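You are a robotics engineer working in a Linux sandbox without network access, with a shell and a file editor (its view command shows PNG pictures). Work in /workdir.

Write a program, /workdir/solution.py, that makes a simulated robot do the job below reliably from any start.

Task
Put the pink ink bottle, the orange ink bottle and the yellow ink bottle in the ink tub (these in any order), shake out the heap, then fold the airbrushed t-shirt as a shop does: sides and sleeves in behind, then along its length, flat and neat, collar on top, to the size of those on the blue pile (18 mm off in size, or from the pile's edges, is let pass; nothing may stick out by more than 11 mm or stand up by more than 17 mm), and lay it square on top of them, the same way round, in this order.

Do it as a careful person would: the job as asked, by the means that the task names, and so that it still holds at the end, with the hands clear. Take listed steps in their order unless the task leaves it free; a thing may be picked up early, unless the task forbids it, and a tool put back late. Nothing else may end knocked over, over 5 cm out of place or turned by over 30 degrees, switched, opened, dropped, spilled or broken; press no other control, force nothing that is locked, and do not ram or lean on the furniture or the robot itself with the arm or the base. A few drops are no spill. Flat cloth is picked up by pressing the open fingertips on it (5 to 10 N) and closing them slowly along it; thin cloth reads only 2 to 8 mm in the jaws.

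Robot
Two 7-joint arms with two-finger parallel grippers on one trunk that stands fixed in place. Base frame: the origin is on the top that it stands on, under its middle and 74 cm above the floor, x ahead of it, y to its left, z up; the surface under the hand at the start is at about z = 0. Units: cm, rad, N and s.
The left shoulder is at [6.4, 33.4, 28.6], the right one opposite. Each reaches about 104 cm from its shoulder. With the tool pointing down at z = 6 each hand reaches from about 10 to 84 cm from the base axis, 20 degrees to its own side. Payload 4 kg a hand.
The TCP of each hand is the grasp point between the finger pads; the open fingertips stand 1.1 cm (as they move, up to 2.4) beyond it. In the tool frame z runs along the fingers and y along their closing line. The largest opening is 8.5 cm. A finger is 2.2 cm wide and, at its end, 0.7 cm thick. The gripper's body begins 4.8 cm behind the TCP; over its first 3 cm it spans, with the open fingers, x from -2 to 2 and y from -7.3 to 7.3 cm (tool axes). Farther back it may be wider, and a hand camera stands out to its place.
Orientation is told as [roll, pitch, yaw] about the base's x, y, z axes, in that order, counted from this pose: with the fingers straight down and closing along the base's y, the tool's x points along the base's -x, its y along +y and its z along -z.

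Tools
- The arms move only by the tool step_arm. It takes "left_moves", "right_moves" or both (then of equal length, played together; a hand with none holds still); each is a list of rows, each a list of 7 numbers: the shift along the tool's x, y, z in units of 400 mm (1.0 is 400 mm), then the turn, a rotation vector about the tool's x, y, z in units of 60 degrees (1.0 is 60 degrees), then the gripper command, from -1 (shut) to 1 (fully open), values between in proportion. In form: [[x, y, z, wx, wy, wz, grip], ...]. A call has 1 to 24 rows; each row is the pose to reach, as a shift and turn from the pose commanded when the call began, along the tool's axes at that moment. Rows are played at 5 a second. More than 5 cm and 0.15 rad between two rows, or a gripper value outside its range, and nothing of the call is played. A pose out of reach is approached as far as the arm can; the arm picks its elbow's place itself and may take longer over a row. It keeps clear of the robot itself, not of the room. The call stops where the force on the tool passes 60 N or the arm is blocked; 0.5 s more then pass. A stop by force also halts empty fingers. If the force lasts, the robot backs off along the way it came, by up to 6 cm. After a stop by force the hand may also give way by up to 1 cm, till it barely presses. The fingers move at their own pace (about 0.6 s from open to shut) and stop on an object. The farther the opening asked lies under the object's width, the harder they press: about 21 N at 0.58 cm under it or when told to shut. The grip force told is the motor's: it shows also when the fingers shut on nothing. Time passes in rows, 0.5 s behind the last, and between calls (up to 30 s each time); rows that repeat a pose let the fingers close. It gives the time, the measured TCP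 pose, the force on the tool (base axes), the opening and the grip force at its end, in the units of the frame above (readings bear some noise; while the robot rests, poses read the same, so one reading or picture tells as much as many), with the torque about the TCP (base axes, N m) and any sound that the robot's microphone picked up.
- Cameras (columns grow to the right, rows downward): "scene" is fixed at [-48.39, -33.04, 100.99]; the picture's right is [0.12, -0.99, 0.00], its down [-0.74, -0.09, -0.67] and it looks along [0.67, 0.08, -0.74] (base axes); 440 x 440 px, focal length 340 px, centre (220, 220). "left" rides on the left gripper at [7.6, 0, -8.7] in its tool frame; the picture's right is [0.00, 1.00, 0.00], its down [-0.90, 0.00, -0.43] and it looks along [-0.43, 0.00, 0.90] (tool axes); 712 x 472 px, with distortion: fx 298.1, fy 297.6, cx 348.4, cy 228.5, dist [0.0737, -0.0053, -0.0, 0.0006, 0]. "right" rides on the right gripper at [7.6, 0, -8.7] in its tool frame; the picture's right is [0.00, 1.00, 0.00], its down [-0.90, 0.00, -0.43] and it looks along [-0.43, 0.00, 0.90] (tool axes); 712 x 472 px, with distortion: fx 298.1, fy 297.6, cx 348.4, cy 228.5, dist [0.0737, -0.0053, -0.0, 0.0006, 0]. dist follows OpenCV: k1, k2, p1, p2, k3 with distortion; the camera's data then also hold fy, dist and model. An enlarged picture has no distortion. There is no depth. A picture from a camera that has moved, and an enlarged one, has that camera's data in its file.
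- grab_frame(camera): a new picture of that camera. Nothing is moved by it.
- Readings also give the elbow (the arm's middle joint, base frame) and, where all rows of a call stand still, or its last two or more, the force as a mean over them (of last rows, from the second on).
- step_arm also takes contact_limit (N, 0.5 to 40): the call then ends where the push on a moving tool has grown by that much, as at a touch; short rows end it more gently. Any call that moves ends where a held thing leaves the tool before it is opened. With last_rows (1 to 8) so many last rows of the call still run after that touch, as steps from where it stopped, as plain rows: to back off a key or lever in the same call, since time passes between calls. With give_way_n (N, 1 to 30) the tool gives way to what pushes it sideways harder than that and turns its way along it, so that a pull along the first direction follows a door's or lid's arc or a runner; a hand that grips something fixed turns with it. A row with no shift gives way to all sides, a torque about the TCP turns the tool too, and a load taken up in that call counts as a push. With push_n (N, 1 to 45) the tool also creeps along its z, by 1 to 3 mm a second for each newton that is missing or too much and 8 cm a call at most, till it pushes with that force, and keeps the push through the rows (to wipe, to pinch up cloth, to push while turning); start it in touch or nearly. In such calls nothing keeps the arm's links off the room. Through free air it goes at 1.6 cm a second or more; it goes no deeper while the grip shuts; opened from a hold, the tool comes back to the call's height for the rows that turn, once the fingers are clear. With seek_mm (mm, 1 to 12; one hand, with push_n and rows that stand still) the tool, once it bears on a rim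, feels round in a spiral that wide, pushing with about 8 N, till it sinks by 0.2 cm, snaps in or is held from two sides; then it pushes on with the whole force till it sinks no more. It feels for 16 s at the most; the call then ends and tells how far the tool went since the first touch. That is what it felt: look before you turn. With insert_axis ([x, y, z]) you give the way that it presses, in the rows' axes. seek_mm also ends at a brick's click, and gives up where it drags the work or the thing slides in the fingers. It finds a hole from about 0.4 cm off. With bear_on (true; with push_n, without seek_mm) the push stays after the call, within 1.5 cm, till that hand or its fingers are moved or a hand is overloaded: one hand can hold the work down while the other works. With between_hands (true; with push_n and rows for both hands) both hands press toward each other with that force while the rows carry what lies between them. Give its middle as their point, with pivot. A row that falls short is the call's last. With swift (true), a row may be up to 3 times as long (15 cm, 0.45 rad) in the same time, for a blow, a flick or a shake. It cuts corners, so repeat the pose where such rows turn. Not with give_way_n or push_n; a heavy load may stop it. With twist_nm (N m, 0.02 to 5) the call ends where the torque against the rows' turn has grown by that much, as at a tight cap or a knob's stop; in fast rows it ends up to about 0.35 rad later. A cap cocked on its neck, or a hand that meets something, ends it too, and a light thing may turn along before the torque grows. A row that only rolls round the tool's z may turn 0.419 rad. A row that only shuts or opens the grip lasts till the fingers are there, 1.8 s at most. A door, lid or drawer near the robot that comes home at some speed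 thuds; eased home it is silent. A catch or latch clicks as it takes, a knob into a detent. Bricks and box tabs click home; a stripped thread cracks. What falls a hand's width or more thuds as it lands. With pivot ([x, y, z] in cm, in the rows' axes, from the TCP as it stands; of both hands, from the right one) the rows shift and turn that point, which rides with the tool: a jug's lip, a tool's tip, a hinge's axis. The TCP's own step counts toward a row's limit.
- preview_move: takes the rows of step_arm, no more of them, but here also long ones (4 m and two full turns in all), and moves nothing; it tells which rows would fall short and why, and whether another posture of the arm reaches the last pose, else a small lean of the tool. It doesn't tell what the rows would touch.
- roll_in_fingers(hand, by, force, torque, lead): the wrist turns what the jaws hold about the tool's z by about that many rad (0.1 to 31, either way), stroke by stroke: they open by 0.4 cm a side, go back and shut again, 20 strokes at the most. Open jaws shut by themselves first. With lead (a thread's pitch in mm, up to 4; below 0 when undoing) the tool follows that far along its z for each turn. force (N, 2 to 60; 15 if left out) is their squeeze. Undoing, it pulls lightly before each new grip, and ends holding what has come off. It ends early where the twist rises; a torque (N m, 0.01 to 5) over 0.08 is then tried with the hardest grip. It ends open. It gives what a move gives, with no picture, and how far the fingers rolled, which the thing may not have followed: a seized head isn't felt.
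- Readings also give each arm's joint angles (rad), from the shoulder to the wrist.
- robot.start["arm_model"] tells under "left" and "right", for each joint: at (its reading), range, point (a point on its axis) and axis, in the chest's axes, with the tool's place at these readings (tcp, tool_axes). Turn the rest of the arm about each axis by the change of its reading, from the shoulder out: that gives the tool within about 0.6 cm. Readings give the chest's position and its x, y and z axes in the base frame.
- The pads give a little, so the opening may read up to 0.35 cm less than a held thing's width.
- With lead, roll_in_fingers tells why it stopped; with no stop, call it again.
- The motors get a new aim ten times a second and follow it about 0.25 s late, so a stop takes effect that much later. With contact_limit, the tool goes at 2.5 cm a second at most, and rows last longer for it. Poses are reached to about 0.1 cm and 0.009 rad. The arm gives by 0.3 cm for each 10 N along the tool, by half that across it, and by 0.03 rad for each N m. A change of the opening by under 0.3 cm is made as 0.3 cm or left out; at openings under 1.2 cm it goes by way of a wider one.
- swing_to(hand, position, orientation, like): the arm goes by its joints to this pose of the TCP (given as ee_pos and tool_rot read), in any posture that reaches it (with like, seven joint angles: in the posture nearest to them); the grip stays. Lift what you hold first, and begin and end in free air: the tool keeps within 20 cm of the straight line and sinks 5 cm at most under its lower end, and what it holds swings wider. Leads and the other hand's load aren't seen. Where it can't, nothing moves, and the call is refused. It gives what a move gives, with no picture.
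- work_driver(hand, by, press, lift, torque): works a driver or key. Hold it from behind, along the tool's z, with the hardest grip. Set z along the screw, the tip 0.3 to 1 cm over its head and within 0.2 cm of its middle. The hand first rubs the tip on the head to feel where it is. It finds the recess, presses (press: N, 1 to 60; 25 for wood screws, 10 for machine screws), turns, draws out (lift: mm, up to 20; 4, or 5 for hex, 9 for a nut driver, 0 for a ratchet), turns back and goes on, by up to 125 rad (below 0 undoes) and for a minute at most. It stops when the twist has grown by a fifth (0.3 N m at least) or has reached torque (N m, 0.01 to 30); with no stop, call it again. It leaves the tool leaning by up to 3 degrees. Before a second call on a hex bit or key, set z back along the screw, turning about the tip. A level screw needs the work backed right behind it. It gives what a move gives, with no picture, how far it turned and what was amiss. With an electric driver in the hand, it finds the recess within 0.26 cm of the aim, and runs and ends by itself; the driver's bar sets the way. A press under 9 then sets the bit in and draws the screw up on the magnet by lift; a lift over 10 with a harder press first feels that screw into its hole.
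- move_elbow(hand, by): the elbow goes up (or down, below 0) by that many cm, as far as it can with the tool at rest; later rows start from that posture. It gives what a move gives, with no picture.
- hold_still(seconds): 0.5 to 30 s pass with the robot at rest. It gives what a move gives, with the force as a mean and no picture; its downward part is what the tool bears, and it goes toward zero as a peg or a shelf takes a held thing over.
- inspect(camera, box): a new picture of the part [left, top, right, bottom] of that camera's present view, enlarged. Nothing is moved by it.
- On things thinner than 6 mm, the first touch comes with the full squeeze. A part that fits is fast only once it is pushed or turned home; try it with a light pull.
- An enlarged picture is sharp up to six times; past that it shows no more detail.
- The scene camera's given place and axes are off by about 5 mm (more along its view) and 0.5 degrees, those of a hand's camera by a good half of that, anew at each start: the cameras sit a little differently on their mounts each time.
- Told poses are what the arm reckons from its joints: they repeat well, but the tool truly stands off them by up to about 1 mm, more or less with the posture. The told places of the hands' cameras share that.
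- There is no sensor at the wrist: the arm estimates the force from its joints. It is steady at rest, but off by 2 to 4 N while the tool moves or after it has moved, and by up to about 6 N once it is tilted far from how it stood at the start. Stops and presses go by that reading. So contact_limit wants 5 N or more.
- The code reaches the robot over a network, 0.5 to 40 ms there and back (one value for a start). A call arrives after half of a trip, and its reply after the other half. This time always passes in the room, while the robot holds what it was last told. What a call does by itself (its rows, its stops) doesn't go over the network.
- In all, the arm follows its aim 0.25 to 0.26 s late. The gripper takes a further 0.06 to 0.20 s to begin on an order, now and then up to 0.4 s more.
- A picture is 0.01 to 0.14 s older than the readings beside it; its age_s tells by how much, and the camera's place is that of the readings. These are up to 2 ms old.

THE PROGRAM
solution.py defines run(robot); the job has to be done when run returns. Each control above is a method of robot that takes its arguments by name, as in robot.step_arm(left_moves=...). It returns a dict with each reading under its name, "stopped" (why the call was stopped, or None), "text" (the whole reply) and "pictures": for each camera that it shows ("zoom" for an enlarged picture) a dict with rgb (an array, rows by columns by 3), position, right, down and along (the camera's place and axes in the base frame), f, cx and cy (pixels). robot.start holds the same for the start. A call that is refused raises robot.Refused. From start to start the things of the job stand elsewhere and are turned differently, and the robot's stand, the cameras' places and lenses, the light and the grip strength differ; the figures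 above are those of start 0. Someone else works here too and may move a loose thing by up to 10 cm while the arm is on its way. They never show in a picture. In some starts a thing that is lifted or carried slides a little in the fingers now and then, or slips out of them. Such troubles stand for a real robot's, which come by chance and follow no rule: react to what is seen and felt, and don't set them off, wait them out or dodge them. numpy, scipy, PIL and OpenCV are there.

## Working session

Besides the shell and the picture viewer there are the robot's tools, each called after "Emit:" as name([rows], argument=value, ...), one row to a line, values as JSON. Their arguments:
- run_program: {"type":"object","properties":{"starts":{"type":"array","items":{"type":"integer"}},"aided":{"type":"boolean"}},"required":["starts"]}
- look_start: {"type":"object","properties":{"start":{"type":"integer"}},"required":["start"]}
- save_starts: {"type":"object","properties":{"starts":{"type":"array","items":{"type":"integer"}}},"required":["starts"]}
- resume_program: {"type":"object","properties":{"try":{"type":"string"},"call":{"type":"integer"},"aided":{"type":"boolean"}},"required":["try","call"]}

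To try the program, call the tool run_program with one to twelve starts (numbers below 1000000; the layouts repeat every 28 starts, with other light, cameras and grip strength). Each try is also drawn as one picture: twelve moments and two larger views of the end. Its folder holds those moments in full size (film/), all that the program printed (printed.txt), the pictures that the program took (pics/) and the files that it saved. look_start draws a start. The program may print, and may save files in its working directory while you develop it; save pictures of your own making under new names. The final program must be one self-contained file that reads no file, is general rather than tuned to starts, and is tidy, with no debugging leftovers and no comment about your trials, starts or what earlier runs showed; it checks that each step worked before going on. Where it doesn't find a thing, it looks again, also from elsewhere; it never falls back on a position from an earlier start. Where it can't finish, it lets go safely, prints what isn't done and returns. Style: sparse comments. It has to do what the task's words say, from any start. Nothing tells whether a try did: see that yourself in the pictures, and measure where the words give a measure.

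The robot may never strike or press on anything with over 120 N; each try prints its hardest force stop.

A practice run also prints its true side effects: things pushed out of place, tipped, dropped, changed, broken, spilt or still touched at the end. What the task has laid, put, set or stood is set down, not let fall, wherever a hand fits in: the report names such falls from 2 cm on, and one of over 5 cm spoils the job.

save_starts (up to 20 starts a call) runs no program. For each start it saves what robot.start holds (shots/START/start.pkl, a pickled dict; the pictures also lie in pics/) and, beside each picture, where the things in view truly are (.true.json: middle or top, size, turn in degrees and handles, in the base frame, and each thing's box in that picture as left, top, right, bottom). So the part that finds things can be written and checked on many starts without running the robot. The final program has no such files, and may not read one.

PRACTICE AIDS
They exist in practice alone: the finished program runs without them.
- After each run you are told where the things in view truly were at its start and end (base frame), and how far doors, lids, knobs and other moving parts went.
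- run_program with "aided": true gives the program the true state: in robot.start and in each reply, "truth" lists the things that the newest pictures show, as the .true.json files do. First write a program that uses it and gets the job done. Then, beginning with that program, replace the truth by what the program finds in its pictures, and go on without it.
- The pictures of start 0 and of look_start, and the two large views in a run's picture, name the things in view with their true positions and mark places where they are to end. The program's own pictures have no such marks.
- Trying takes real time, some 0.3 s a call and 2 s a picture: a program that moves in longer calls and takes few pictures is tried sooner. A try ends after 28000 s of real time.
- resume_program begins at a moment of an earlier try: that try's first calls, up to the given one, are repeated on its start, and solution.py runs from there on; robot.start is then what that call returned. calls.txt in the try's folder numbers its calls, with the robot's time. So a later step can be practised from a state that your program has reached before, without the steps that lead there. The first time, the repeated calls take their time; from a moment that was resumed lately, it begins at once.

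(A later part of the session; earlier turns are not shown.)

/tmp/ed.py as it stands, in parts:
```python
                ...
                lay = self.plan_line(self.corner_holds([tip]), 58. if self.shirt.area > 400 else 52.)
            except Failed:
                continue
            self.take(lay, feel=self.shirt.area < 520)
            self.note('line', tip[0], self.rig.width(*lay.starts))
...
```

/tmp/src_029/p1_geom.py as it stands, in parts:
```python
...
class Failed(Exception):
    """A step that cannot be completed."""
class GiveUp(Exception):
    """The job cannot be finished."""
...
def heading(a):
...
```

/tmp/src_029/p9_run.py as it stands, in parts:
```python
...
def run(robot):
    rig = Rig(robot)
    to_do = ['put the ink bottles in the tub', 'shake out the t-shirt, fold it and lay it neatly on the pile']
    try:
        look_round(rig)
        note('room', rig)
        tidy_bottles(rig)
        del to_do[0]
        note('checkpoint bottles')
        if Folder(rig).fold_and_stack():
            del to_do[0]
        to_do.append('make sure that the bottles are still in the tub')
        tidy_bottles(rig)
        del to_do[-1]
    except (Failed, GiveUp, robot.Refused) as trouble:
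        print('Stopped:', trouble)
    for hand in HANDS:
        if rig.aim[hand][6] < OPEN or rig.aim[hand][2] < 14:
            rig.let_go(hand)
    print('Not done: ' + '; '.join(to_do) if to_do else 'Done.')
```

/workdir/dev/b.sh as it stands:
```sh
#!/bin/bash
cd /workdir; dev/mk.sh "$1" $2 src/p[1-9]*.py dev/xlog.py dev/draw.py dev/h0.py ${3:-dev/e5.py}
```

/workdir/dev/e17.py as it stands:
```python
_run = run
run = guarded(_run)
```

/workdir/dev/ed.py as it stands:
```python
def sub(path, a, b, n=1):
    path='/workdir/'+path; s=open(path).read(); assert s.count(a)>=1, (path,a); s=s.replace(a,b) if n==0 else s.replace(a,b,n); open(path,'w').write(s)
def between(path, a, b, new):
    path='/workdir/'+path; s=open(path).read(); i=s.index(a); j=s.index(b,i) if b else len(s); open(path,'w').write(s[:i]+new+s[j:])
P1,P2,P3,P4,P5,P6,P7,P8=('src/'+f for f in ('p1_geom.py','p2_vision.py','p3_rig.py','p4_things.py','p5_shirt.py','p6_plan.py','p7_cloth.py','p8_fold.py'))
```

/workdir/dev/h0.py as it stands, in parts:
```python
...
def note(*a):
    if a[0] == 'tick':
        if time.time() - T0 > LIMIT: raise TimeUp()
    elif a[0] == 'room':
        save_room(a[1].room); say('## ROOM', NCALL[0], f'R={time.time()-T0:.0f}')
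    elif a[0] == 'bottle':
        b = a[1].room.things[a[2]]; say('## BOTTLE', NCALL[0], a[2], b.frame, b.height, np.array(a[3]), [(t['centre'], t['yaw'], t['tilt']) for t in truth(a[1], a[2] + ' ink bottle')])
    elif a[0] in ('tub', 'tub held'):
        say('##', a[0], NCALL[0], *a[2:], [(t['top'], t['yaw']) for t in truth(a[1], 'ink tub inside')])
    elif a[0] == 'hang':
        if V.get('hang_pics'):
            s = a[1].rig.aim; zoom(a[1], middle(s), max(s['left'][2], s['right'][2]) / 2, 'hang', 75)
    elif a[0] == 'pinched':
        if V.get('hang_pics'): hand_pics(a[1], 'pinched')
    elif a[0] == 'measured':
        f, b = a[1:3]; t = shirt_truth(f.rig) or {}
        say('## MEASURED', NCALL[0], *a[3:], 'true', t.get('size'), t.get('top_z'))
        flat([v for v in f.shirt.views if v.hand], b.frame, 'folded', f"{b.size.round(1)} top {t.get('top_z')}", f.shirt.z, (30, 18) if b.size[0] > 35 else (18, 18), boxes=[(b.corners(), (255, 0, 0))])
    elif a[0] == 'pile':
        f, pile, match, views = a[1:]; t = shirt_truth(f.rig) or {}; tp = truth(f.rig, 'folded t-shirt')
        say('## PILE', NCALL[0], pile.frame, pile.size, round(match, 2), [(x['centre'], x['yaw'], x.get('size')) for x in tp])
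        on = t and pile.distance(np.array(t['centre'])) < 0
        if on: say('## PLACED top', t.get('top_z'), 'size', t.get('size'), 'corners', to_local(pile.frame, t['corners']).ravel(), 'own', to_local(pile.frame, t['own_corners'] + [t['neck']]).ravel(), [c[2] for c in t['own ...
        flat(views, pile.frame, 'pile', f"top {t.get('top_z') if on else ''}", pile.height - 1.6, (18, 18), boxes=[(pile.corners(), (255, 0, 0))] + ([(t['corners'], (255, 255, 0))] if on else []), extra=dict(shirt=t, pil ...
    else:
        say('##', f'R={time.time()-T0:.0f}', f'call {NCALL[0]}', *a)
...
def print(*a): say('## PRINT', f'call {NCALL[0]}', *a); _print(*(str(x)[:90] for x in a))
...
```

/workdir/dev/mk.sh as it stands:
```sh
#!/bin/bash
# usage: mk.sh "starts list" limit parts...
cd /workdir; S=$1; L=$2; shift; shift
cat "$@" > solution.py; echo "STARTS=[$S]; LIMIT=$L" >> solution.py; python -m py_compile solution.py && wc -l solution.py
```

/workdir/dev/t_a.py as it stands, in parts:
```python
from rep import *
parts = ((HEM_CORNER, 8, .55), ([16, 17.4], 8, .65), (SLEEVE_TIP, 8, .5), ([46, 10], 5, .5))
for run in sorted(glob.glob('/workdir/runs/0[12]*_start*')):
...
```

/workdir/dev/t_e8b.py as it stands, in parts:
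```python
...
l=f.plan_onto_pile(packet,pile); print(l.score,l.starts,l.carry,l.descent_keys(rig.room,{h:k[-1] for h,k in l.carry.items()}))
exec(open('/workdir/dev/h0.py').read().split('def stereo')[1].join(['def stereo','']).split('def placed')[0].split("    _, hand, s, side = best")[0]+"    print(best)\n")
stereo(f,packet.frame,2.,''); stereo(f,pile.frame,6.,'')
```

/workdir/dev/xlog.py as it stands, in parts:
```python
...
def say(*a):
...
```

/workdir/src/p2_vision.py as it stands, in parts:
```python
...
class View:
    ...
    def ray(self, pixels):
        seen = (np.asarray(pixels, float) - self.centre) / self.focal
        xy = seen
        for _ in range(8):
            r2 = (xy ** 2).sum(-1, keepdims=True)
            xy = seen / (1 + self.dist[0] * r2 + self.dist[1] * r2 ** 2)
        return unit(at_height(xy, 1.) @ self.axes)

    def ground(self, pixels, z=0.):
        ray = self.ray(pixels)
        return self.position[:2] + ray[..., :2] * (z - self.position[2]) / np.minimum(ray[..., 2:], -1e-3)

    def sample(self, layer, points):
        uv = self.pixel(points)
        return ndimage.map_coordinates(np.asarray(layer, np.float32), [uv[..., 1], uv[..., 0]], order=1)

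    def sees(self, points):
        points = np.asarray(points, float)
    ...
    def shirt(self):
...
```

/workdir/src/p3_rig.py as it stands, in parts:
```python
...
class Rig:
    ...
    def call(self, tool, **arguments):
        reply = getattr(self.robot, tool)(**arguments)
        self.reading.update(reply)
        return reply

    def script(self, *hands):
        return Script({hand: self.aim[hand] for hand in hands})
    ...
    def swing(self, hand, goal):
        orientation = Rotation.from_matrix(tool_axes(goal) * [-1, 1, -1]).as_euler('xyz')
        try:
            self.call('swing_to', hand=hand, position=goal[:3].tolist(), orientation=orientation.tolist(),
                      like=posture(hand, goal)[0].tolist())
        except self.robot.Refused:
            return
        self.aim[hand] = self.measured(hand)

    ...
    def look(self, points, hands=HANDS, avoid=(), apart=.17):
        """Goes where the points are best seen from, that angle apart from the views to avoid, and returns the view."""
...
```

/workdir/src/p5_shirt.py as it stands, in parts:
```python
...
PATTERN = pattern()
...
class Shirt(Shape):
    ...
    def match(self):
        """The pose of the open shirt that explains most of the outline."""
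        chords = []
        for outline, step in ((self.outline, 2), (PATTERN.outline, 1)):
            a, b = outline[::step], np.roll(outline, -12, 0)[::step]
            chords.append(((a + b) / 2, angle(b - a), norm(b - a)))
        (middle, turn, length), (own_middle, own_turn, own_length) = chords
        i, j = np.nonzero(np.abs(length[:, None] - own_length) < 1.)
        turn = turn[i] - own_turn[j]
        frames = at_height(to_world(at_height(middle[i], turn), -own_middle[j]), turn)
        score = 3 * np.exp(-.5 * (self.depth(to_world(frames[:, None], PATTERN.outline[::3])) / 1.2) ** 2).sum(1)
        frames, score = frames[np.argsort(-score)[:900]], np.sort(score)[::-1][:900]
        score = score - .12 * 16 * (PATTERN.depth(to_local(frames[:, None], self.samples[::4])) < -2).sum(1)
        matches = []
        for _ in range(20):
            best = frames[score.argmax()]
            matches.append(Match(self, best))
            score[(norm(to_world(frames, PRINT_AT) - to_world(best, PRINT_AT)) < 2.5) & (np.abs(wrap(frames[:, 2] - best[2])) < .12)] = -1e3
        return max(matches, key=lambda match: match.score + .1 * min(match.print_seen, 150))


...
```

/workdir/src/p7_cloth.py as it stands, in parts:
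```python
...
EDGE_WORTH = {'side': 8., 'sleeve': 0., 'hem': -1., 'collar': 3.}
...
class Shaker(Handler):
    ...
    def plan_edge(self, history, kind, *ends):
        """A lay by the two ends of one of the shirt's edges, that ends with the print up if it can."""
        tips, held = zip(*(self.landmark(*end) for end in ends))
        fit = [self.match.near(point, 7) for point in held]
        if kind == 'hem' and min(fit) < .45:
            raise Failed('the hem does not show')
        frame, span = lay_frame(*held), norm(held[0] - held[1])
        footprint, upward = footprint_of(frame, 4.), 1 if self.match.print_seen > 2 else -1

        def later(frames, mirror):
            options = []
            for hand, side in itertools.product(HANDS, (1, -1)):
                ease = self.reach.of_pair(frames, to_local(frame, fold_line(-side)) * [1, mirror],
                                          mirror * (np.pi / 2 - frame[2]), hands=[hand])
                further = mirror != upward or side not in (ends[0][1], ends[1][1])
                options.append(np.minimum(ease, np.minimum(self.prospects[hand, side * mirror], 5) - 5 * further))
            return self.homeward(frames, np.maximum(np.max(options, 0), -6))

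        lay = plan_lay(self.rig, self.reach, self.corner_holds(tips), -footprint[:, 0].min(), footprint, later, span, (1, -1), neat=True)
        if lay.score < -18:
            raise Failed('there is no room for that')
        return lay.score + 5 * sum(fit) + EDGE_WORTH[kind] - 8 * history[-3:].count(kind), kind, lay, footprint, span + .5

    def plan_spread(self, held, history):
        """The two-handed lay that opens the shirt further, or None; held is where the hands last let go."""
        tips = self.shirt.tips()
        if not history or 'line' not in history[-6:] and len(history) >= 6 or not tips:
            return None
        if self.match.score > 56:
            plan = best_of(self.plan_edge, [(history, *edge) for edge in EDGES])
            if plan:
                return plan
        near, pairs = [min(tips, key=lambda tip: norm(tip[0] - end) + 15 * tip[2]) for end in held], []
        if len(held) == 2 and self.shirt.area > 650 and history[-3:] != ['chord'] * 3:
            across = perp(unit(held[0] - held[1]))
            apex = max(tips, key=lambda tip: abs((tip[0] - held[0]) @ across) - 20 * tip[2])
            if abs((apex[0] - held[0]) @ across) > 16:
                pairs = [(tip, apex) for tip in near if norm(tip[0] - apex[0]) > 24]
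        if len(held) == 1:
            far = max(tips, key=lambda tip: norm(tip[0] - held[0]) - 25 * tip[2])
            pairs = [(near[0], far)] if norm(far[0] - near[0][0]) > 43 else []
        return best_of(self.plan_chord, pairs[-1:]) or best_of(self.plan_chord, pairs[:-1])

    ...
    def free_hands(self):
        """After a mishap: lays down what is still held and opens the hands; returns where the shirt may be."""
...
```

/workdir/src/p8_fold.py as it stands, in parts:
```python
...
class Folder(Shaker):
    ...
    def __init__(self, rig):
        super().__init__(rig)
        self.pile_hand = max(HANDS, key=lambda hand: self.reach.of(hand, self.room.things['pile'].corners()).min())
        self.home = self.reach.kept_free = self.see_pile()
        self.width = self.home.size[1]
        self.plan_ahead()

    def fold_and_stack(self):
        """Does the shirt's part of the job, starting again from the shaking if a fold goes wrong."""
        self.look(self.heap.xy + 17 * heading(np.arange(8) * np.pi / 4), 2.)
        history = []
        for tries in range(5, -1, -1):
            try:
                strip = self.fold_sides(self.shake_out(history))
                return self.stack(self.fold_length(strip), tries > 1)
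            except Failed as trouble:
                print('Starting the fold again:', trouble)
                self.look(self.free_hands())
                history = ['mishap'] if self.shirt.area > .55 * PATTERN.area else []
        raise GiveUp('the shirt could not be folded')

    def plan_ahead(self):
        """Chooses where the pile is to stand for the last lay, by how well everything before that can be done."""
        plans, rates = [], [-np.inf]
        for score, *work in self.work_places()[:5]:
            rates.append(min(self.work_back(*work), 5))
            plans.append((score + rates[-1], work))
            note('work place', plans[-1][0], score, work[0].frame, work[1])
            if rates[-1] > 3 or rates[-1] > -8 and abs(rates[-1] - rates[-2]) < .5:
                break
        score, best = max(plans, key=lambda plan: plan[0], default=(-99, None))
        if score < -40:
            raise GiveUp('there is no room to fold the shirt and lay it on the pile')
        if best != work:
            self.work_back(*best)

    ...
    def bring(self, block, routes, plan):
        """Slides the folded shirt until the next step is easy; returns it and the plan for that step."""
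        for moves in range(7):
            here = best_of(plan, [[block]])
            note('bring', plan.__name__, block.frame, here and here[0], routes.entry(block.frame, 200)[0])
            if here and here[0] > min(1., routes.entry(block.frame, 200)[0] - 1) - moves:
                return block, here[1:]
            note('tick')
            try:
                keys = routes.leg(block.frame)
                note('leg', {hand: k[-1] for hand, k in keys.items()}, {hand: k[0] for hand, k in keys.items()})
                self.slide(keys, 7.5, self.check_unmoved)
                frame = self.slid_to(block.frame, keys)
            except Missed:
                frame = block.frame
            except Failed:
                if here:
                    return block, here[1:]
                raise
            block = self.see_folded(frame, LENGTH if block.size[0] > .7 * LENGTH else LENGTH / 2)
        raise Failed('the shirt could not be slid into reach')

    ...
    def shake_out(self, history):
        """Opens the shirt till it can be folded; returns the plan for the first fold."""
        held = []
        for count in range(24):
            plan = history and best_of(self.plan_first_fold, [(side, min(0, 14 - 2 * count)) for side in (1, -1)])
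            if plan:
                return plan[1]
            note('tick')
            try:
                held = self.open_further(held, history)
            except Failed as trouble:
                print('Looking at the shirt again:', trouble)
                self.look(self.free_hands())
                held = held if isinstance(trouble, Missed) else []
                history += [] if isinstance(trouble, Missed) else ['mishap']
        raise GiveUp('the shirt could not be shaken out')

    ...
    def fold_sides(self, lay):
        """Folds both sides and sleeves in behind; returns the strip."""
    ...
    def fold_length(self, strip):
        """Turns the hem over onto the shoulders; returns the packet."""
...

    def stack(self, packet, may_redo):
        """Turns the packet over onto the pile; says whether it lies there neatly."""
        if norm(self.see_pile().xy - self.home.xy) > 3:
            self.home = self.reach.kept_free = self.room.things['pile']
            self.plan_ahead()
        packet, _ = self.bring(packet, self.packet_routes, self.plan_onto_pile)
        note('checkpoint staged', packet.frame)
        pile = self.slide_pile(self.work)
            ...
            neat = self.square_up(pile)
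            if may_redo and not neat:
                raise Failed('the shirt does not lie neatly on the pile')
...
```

```bash
cd /workdir/dev; cat > /tmp/e2.py <<'E'
exec(open('/workdir/dev/ed.py').read())
sub(P5, "([46, 10], 5, .5))", "([46, 10], 5, .3))")
sub(P5, """        i, j = np.nonzero(np.abs(length[:, None] - own_length) < 1.)
""", """        unlike = np.abs(length[:, None] - own_length)
        i, j = np.nonzero(unlike < unlike.min() + 1.)
""")
sub(P7, """        if not history or 'line' not in history[-6:] and len(history) >= 6 or not tips:
""", """        patience = 12 if self.match.score > 80 else 6
        if not history or not tips or len(history) >= patience and 'line' not in history[-patience:]:
""")
sub(P7, """        return lay.score + 5 * sum(fit) + EDGE_WORTH[kind] - 8 * history[-3:].count(kind), kind, lay, footprint, span + .5
""", """        turned_over = self.match.score > 80 and min(fit) < .35  # such an edge has to hang free to unroll
        worth = EDGE_WORTH[kind] + 5 * sum(fit) - 10 * turned_over - 8 * history[-3:].count(kind)
        return lay.score + worth, kind, lay, footprint, span + .5
""")
sub(P3, """        reply = getattr(self.robot, tool)(**arguments)
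""", """        try:
            reply = getattr(self.robot, tool)(**arguments)
        except self.robot.Refused as refusal:
            raise Failed(f'{tool} was refused: {refusal}')
""")
sub(P3, """        except self.robot.Refused:
            return
        self.aim""", """        except Failed:
            return
        self.aim""")
between(P8, "        self.look(self.heap.xy + 17", "    def plan_ahead", """        for _ in range(8):
            try:
                if self.shirt is None:
                    self.look(self.heap.xy + 17 * heading(np.arange(8) * np.pi / 4), 2.)
                else:
                    self.look(self.free_hands())
                strip = self.fold_sides(self.shake_out(['mishap'] if self.shirt.area > .55 * PATTERN.area else []))
                return self.stack(self.fold_length(strip))
            except Failed as trouble:
                print('Starting the fold again:', trouble)
                self.lays_left -= 2
        raise GiveUp('the shirt could not be folded')

""")
sub(P8, """        self.width = self.home.size[1]
""", """        self.width, self.lays_left = self.home.size[1], 40
""")
sub(P8, """        for count in range(24):
            plan = history and""", """        for count in range(self.lays_left):
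            plan = history and""")
sub(P8, """            note('tick')
            try:
                held = self.open_further""", """            note('tick')
            self.lays_left -= 1
            try:
                held = self.open_further""")
sub(P8, "def stack(self, packet, may_redo):", "def stack(self, packet):")
sub(P8, "if may_redo and not neat:", "if self.lays_left > 14 and not neat:")
sub('src/p9_run.py', "except (Failed, GiveUp, robot.Refused) as trouble:\n", "except Exception as trouble:\n        note('trace')\n")
sub('dev/h0.py', "    elif a[0] == 'room':", "    elif a[0] == 'trace': say(traceback.format_exc())\n    elif a[0] == 'room':")
E
python /tmp/e2.py; cd ..; for s in 28 29 30 31 32 35 45 48; do echo $s; grep "PLACED top\| top \[" runs/029_start$s/log.txt | tail -4 | cut -c1-230; tail -1 runs/029_start$s/log.txt | cut -c1-100; done; sed -n 1,60p src/p1*
```

```text
28
## PLACED top 7.4 size None corners [-10.53 -10.22  10.46 -11.    12.08   9.22 -10.51   9.84] own [10.33  3.06 10.47 -9.17  3.2   3.94  3.81 -4.88 12.65 -0.01] [4.8, 4.8, 6.1, 5.1, 4.2]
## PLACED top 7.4 size None corners [-11.6  -11.23  10.03 -11.77  11.43   8.29 -11.11   9.  ] own [  9.65   2.12   9.98 -10.17   2.51   2.87   3.13  -6.11  12.06  -0.99] [4.8, 4.3, 6.0, 5.1, 4.2]
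## PLACED top 7.4 size None corners [-13.73 -10.52   7.77 -12.91  10.86   6.89 -11.44   9.58] own [  8.67   0.99   7.87 -11.31   1.56   2.29   1.37  -6.61  10.67  -2.31] [4.8, 4.3, 6.0, 5.1, 4.3]
## PLACED top 7.4 size None corners [-11.06 -11.28  10.54 -11.98  12.1    8.11 -10.42   9.  ] own [ 10.36   1.88  10.57 -10.36   3.23   2.73   3.79  -6.26  12.7   -1.18] [4.8, 4.3, 6.0, 5.1, 4.3]
## PRINT call 256 Done.
29
## PLACED top 7.5 size None corners [-12.78  14.98 -18.25  -4.64   2.73  -9.66   6.05  11.23] own [ -2.2   -9.7  -13.77  -6.96   0.78  -0.22 -10.42   0.96  -8.34  -8.77] [4.5, 4.7, 5.1, 5.8, 4.4]
## PLACED top 7.5 size None corners [-10.67 -10.69   9.64 -12.21  10.46   9.34 -10.68   8.51] own [11.46  4.52 11.04 -7.36  1.58  5.58  2.62 -5.63 11.75 -1.68] [4.5, 4.7, 5.1, 5.8, 4.4]
## PLACED top 7.5 size None corners [-11.41 -10.79  11.42 -10.75  10.48   8.34 -10.72   8.31] own [11.22  3.59 10.44 -8.39  1.38  4.9   2.07 -6.28 11.35 -2.71] [4.5, 4.7, 5.1, 5.8, 4.4]
## PLACED top 7.5 size None corners [-11.21 -10.56   9.03 -12.98  10.81   8.55 -10.39   8.65] own [11.65  3.7  10.69 -8.21  1.77  5.18  2.29 -6.05 11.62 -2.6 ] [4.5, 4.7, 5.1, 5.8, 4.4]
## PRINT call 530 Done.
30
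## R=4055 call 278 top [-0.28 -0.58] -0.050301393581412945 [0.4  0.38] 0.8954158541338781
## PLACED top 7.4 size None corners [-11.29  -8.4   11.06 -10.53  11.34   9.58 -10.19   9.77] own [11.57  5.1  12.21 -8.77  5.63  5.06  1.58 -5.57 11.55  1.3 ] [5.2, 4.0, 6.3, 4.9, 4.4]
## R=4126 call 286 top [-0.19 -0.48] -0.032999743574871676 [0.29 0.39] 1.0755565584664097
## PLACED top 7.4 size None corners [-11.36  -8.38  11.   -10.49  11.25   9.62 -10.28   9.79] own [11.49  5.15 12.14 -8.72  5.55  5.09  1.5  -5.54 11.47  1.34] [5.2, 4.0, 6.3, 4.9, 4.4]
## PRINT call 290 Done.
31
## R=3508 call 228 top [-0.47  0.03] 0.043162118755127654 [0.28 0.2 ] 1.1661020526580756
## PLACED top 7.4 size None corners [-10.3    9.42 -11.44  -8.15  10.79 -10.46  11.96  10.71] own [12.44  9.99 11.65 -6.09  4.96  5.36  5.72 -3.97 11.46 -0.28] [4.1, 5.2, 4.7, 5.8, 4.7]
## PLACED top 7.4 size None corners [ -9.1    9.14 -10.42  -8.61  11.75 -11.09  12.94   9.98] own [13.37  9.15 12.6  -6.74  6.1   4.81  6.76 -4.57 12.47 -0.91] [3.2, 4.6, 4.7, 5.8, 4.3]
## PLACED top 7.5 size None corners [-11.24  -9.3   10.69 -11.36  11.43  11.64  -9.97   8.62] own [12.32  8.82 11.85 -7.02  5.14  4.36  5.91 -5.02 11.66 -1.3 ] [3.1, 4.2, 4.7, 5.7, 4.1]
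## PRINT call 244 Done.
32
## PLACED top 7.5 size None corners [-10.21  -9.69  10.75 -10.78  10.08   9.76 -11.09   8.45] own [11.02  2.88 11.4  -8.12  3.06  5.91  2.65 -5.26 11.3  -0.31] [4.6, 5.1, 5.5, 5.5, 4.8]
## PLACED top 7.4 size None corners [-12.35  13.02 -16.83  -7.8    2.93 -10.69   5.8   10.3 ] own [ -3.99 -10.41 -14.94  -8.63   0.44  -3.08 -10.41  -0.55  -7.2  -10.04] [4.5, 4.8, 5.4, 5.5, 4.7]
## PLACED top 7.4 size None corners [-10.75 -10.33  10.53 -11.15   9.97   8.81 -11.21   8.02] own [10.88  1.95 11.02 -9.15  2.9   5.05  2.28 -6.08 11.07 -1.28] [4.5, 4.8, 5.4, 5.5, 4.7]
## PLACED top 7.4 size None corners [-10.79 -10.46  10.48 -11.32  10.02   8.58 -11.21   7.87] own [10.85  1.66 10.98 -9.47  2.95  4.84  2.18 -6.32 11.11 -1.59] [4.5, 4.8, 5.4, 5.5, 4.7]
## PRINT call 306 Done.
35
## PLACED top 7.7 size None corners [-10.03   9.6  -11.3   -9.65  12.35  -8.98   9.56  12.45] own [11.23  8.8  10.27 -4.76  0.77  5.74  3.68 -3.56 11.1  -3.32] [4.3, 5.0, 5.0, 6.3, 4.4]
## R=4514 call 376 top [-0.28 -0.18] -0.015530620117726546 [0.06 1.06] 0.8730092851807587
## PLACED top 7.7 size None corners [-10.02   9.63 -11.26  -9.62  12.39  -8.9    9.56  12.52] own [11.23  8.88 10.31 -4.69  0.78  5.79  3.71 -3.51 11.13 -3.25] [4.3, 5.0, 5.0, 6.3, 4.4]
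## PLACED top 7.6 size None corners [-10.06   9.05 -11.28 -10.27  12.54  -9.28   9.43  12.18] own [11.2   8.47 10.44 -5.18  0.71  5.27  3.71 -4.06 11.3  -3.66] [4.3, 5.0, 5.0, 6.3, 4.5]
## PRINT call 395 Done.
45
## PLACED top 7.8 size None corners [-10.82 -10.93  11.01 -10.82  10.     8.71 -11.7    8.43] own [10.45  1.78 10.72 -8.64  3.61  3.59  2.06 -5.74 11.23  0.29] [5.2, 4.9, 6.3, 4.9, 5.0]
## PLACED top 7.8 size None corners [-10.55 -11.15  11.24 -11.16  10.33   8.39 -11.34   8.21] own [10.75  1.49 10.95 -8.98  3.95  3.3   2.39 -6.09 11.57 -0.12] [5.2, 4.9, 6.3, 4.9, 5.0]
## PLACED top 7.8 size None corners [-10.31 -11.16  11.45 -11.37  10.59   8.22 -11.05   8.23] own [11.03  1.33 11.11 -9.18  4.2   3.2   2.5  -6.13 11.84 -0.22] [5.2, 4.9, 6.3, 4.9, 5.0]
## PLACED top 7.8 size None corners [-10.97 -11.28  10.77 -11.19   9.71   8.39 -11.92   8.2 ] own [10.25  1.51 10.43 -9.    3.43  3.27  1.83 -6.15 11.05 -0.05] [5.2, 4.9, 6.3, 4.9, 5.0]
## PRINT call 334 Done.
48
## PLACED top 7.5 size None corners [-10.86 -11.19  11.01 -11.86  10.19  11.13 -10.28   7.94] own [ 10.93   7.38  10.35 -10.39   3.55   2.48   5.18  -6.54  12.2   -2.49] [2.9, 3.5, 4.7, 5.4, 3.3]
## PLACED top 7.5 size None corners [-10.54 -10.94  11.27 -11.61  10.4   11.51 -10.08   8.09] own [10.89  7.8  10.47 -9.97  3.71  2.83  5.52 -6.34 12.29 -2.12] [2.5, 3.1, 4.7, 5.4, 3.1]
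## PLACED top 7.6 size None corners [-10.06 -10.77  11.67 -11.48  10.8   11.68  -9.65   8.3 ] own [11.43  7.92 10.86 -9.76  4.26  2.97  5.91 -6.1  12.77 -1.89] [2.5, 3.1, 4.7, 5.4, 3.0]
## PLACED top 7.6 size None corners [-10.11 -10.69  11.66 -11.53  10.96  11.71  -9.53   8.44] own [11.5   7.94 10.8  -9.8   4.31  3.07  5.94 -6.12 12.8  -1.98] [2.5, 3.1, 4.7, 5.4, 3.0]
## PRINT call 257 Done.
"""Tidy the ink bottles away, shake out the t-shirt, fold it and lay it on the pile.

Lengths are in cm, angles in rad, all in the base frame. A hand's state is the vector
[x, y, z, yaw, lean x, lean y, opening]: yaw is where the camera side faces, lean is
the tilt of the fingers from straight down.
"""
import itertools

import cv2
import numpy as np
from scipy import ndimage, optimize, sparse, spatial
from scipy.sparse.csgraph import dijkstra
from scipy.spatial.transform import Rotation

HANDS = ('left', 'right')
OTHER = {'left': 'right', 'right': 'left'}
SHOULDER = {'left': np.array([6., 33., 28.58]), 'right': np.array([6., -33., 28.58])}
JOINT_SIGN = {'left': np.array([-1, 1, 1, 1, 1, 1, 1]), 'right': np.array([1, 1, -1, 1, -1, 1, -1])}
JOINT_RANGE = np.array([3., 2.17, 3., 2.53, 3., 2.04, 3.])
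UPPER_ARM, FOREARM, WRIST_TO_TCP = 42.08, 31.43, 30.95
UPRIGHT = 12.5  # an elbow that stands nearer than this to straight over its shoulder swivels freely
OPEN = 8.5
CAMERA_AT = np.array([7.6, 0., -8.7])
CAMERA_AXES = np.array([[0., 1., 0.], [-.903, 0., -.43], [-.43, 0., .903]])
MAST = np.array([[-.5 - .266 * (z - 12), 0., z, 2.8] for z in range(12, 80, 5)] + [[-14., 0., 88., 11.]])


class Failed(Exception):
    """A step that cannot be completed."""


class GiveUp(Exception):
    """The job cannot be finished."""


class Missed(Failed):
    """A step that left the shirt much as it was, and can be tried again after a look."""


class Slipped(Failed):
    """A hand has lost what it held."""


# ---------------------------------------------------------------- geometry

def norm(v):
    return np.linalg.norm(v, axis=-1)


def unit(v):
    v = np.asarray(v, float)
    return v / (norm(v)[..., None] + 1e-9)


def wrap(a):
    return (a + np.pi) % (2 * np.pi) - np.pi


def heading(a):
    return np.stack([np.cos(a), np.sin(a)], -1)
```

```bash
cd /workdir; dev/b.sh "" 6600 dev/e17.py; python -c "
import ast,sys; ast.parse(open('solution.py').read()); print('ok')"; python -m pyflakes solution.py 2>&1 | head; sed -n '/def fold_and_stack/,/def plan_ahead/p' solution.py; cat /tmp/pipeA.txt /tmp/pipeB.txt | grep -c "==" ; grep -h "==\|Trace" /tmp/pipeA.txt /tmp/pipeB.txt | cut -c1-170; cp -r src /tmp/src_031
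```

```text
2946 solution.py
ok
python3.13: No module named pyflakes
    def fold_and_stack(self):
        """Does the shirt's part of the job, starting again from the shaking if a fold goes wrong."""
        for _ in range(8):
            try:
                if self.shirt is None:
                    self.look(self.heap.xy + 17 * heading(np.arange(8) * np.pi / 4), 2.)
                else:
                    self.look(self.free_hands())
                strip = self.fold_sides(self.shake_out(['mishap'] if self.shirt.area > .55 * PATTERN.area else []))
                return self.stack(self.fold_length(strip))
            except Failed as trouble:
                print('Starting the fold again:', trouble)
                self.lays_left -= 2
        raise GiveUp('the shirt could not be folded')

    def plan_ahead(self):
10
== 0 init 68s L [126.  64.] R [60. 64.] work (56,28,-99) ('right', 'left') {'l1': 4.4, 'l-1': 4.5, 'r1': 6.0, 'r-1': 4.8} -1.2
== 1 init 88s L [130.5  69.3] R [64.5 69. ] work (54,38,-100) ('right', 'left') {'l1': 5.1, 'l-1': 5.2, 'r1': 6.0, 'r-1': 5.6} -1.6
== 2 init 84s L [60.5 25.3] R [106.7  72.4] work (18,62,-97) ('left', 'right') {'l1': -21.6, 'l-1': -21.6, 'r1': 6.0, 'r-1': 1.8} -2.0
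== 3 init 313s L [65. 31.] R [131.  31.] work (57,62,-98) ('left', 'right') {'l1': -1.9, 'l-1': 6.0, 'r1': -19.2, 'r-1': -19.2} -1.8
== 14 init 74s L [65.4 10.6] R [112.1  57.3] work (39,56,-71) ('left', 'right') {'l1': 4.5, 'l-1': 6.0, 'r1': 6.0, 'r-1': 5.0} -1.3
== 15 init 79s L [64.5 31. ] R [130.5  31. ] work (61,64,-90) ('left', 'right') {'l1': -1.3, 'l-1': 6.0, 'r1': -21.6, 'r-1': -21.6} -1.4
== 16 init 94s L [121.   68.5] R [55.  68.5] work (48,32,-88) ('right', 'left') {'l1': 6.0, 'l-1': 5.2, 'r1': 5.0, 'r-1': 5.0} -1.9
== 17 init 117s L [136.  64.] R [70. 64.] work (54,32,-90) ('right', 'left') {'l1': 5.0, 'l-1': 6.0, 'r1': 5.9, 'r-1': 3.1} -2.5
== 18 init 97s L [121.   68.5] R [55.  68.5] work (42,32,-78) ('right', 'left') {'l1': 5.7, 'l-1': 5.4, 'r1': 6.0, 'r-1': 5.8} -2.6
== 19 init 91s L [65.4 10.3] R [112.1  56.9] work (18,58,-76) ('left', 'right') {'l1': 2.8, 'l-1': 6.0, 'r1': 4.0, 'r-1': 4.1} -2.8
```

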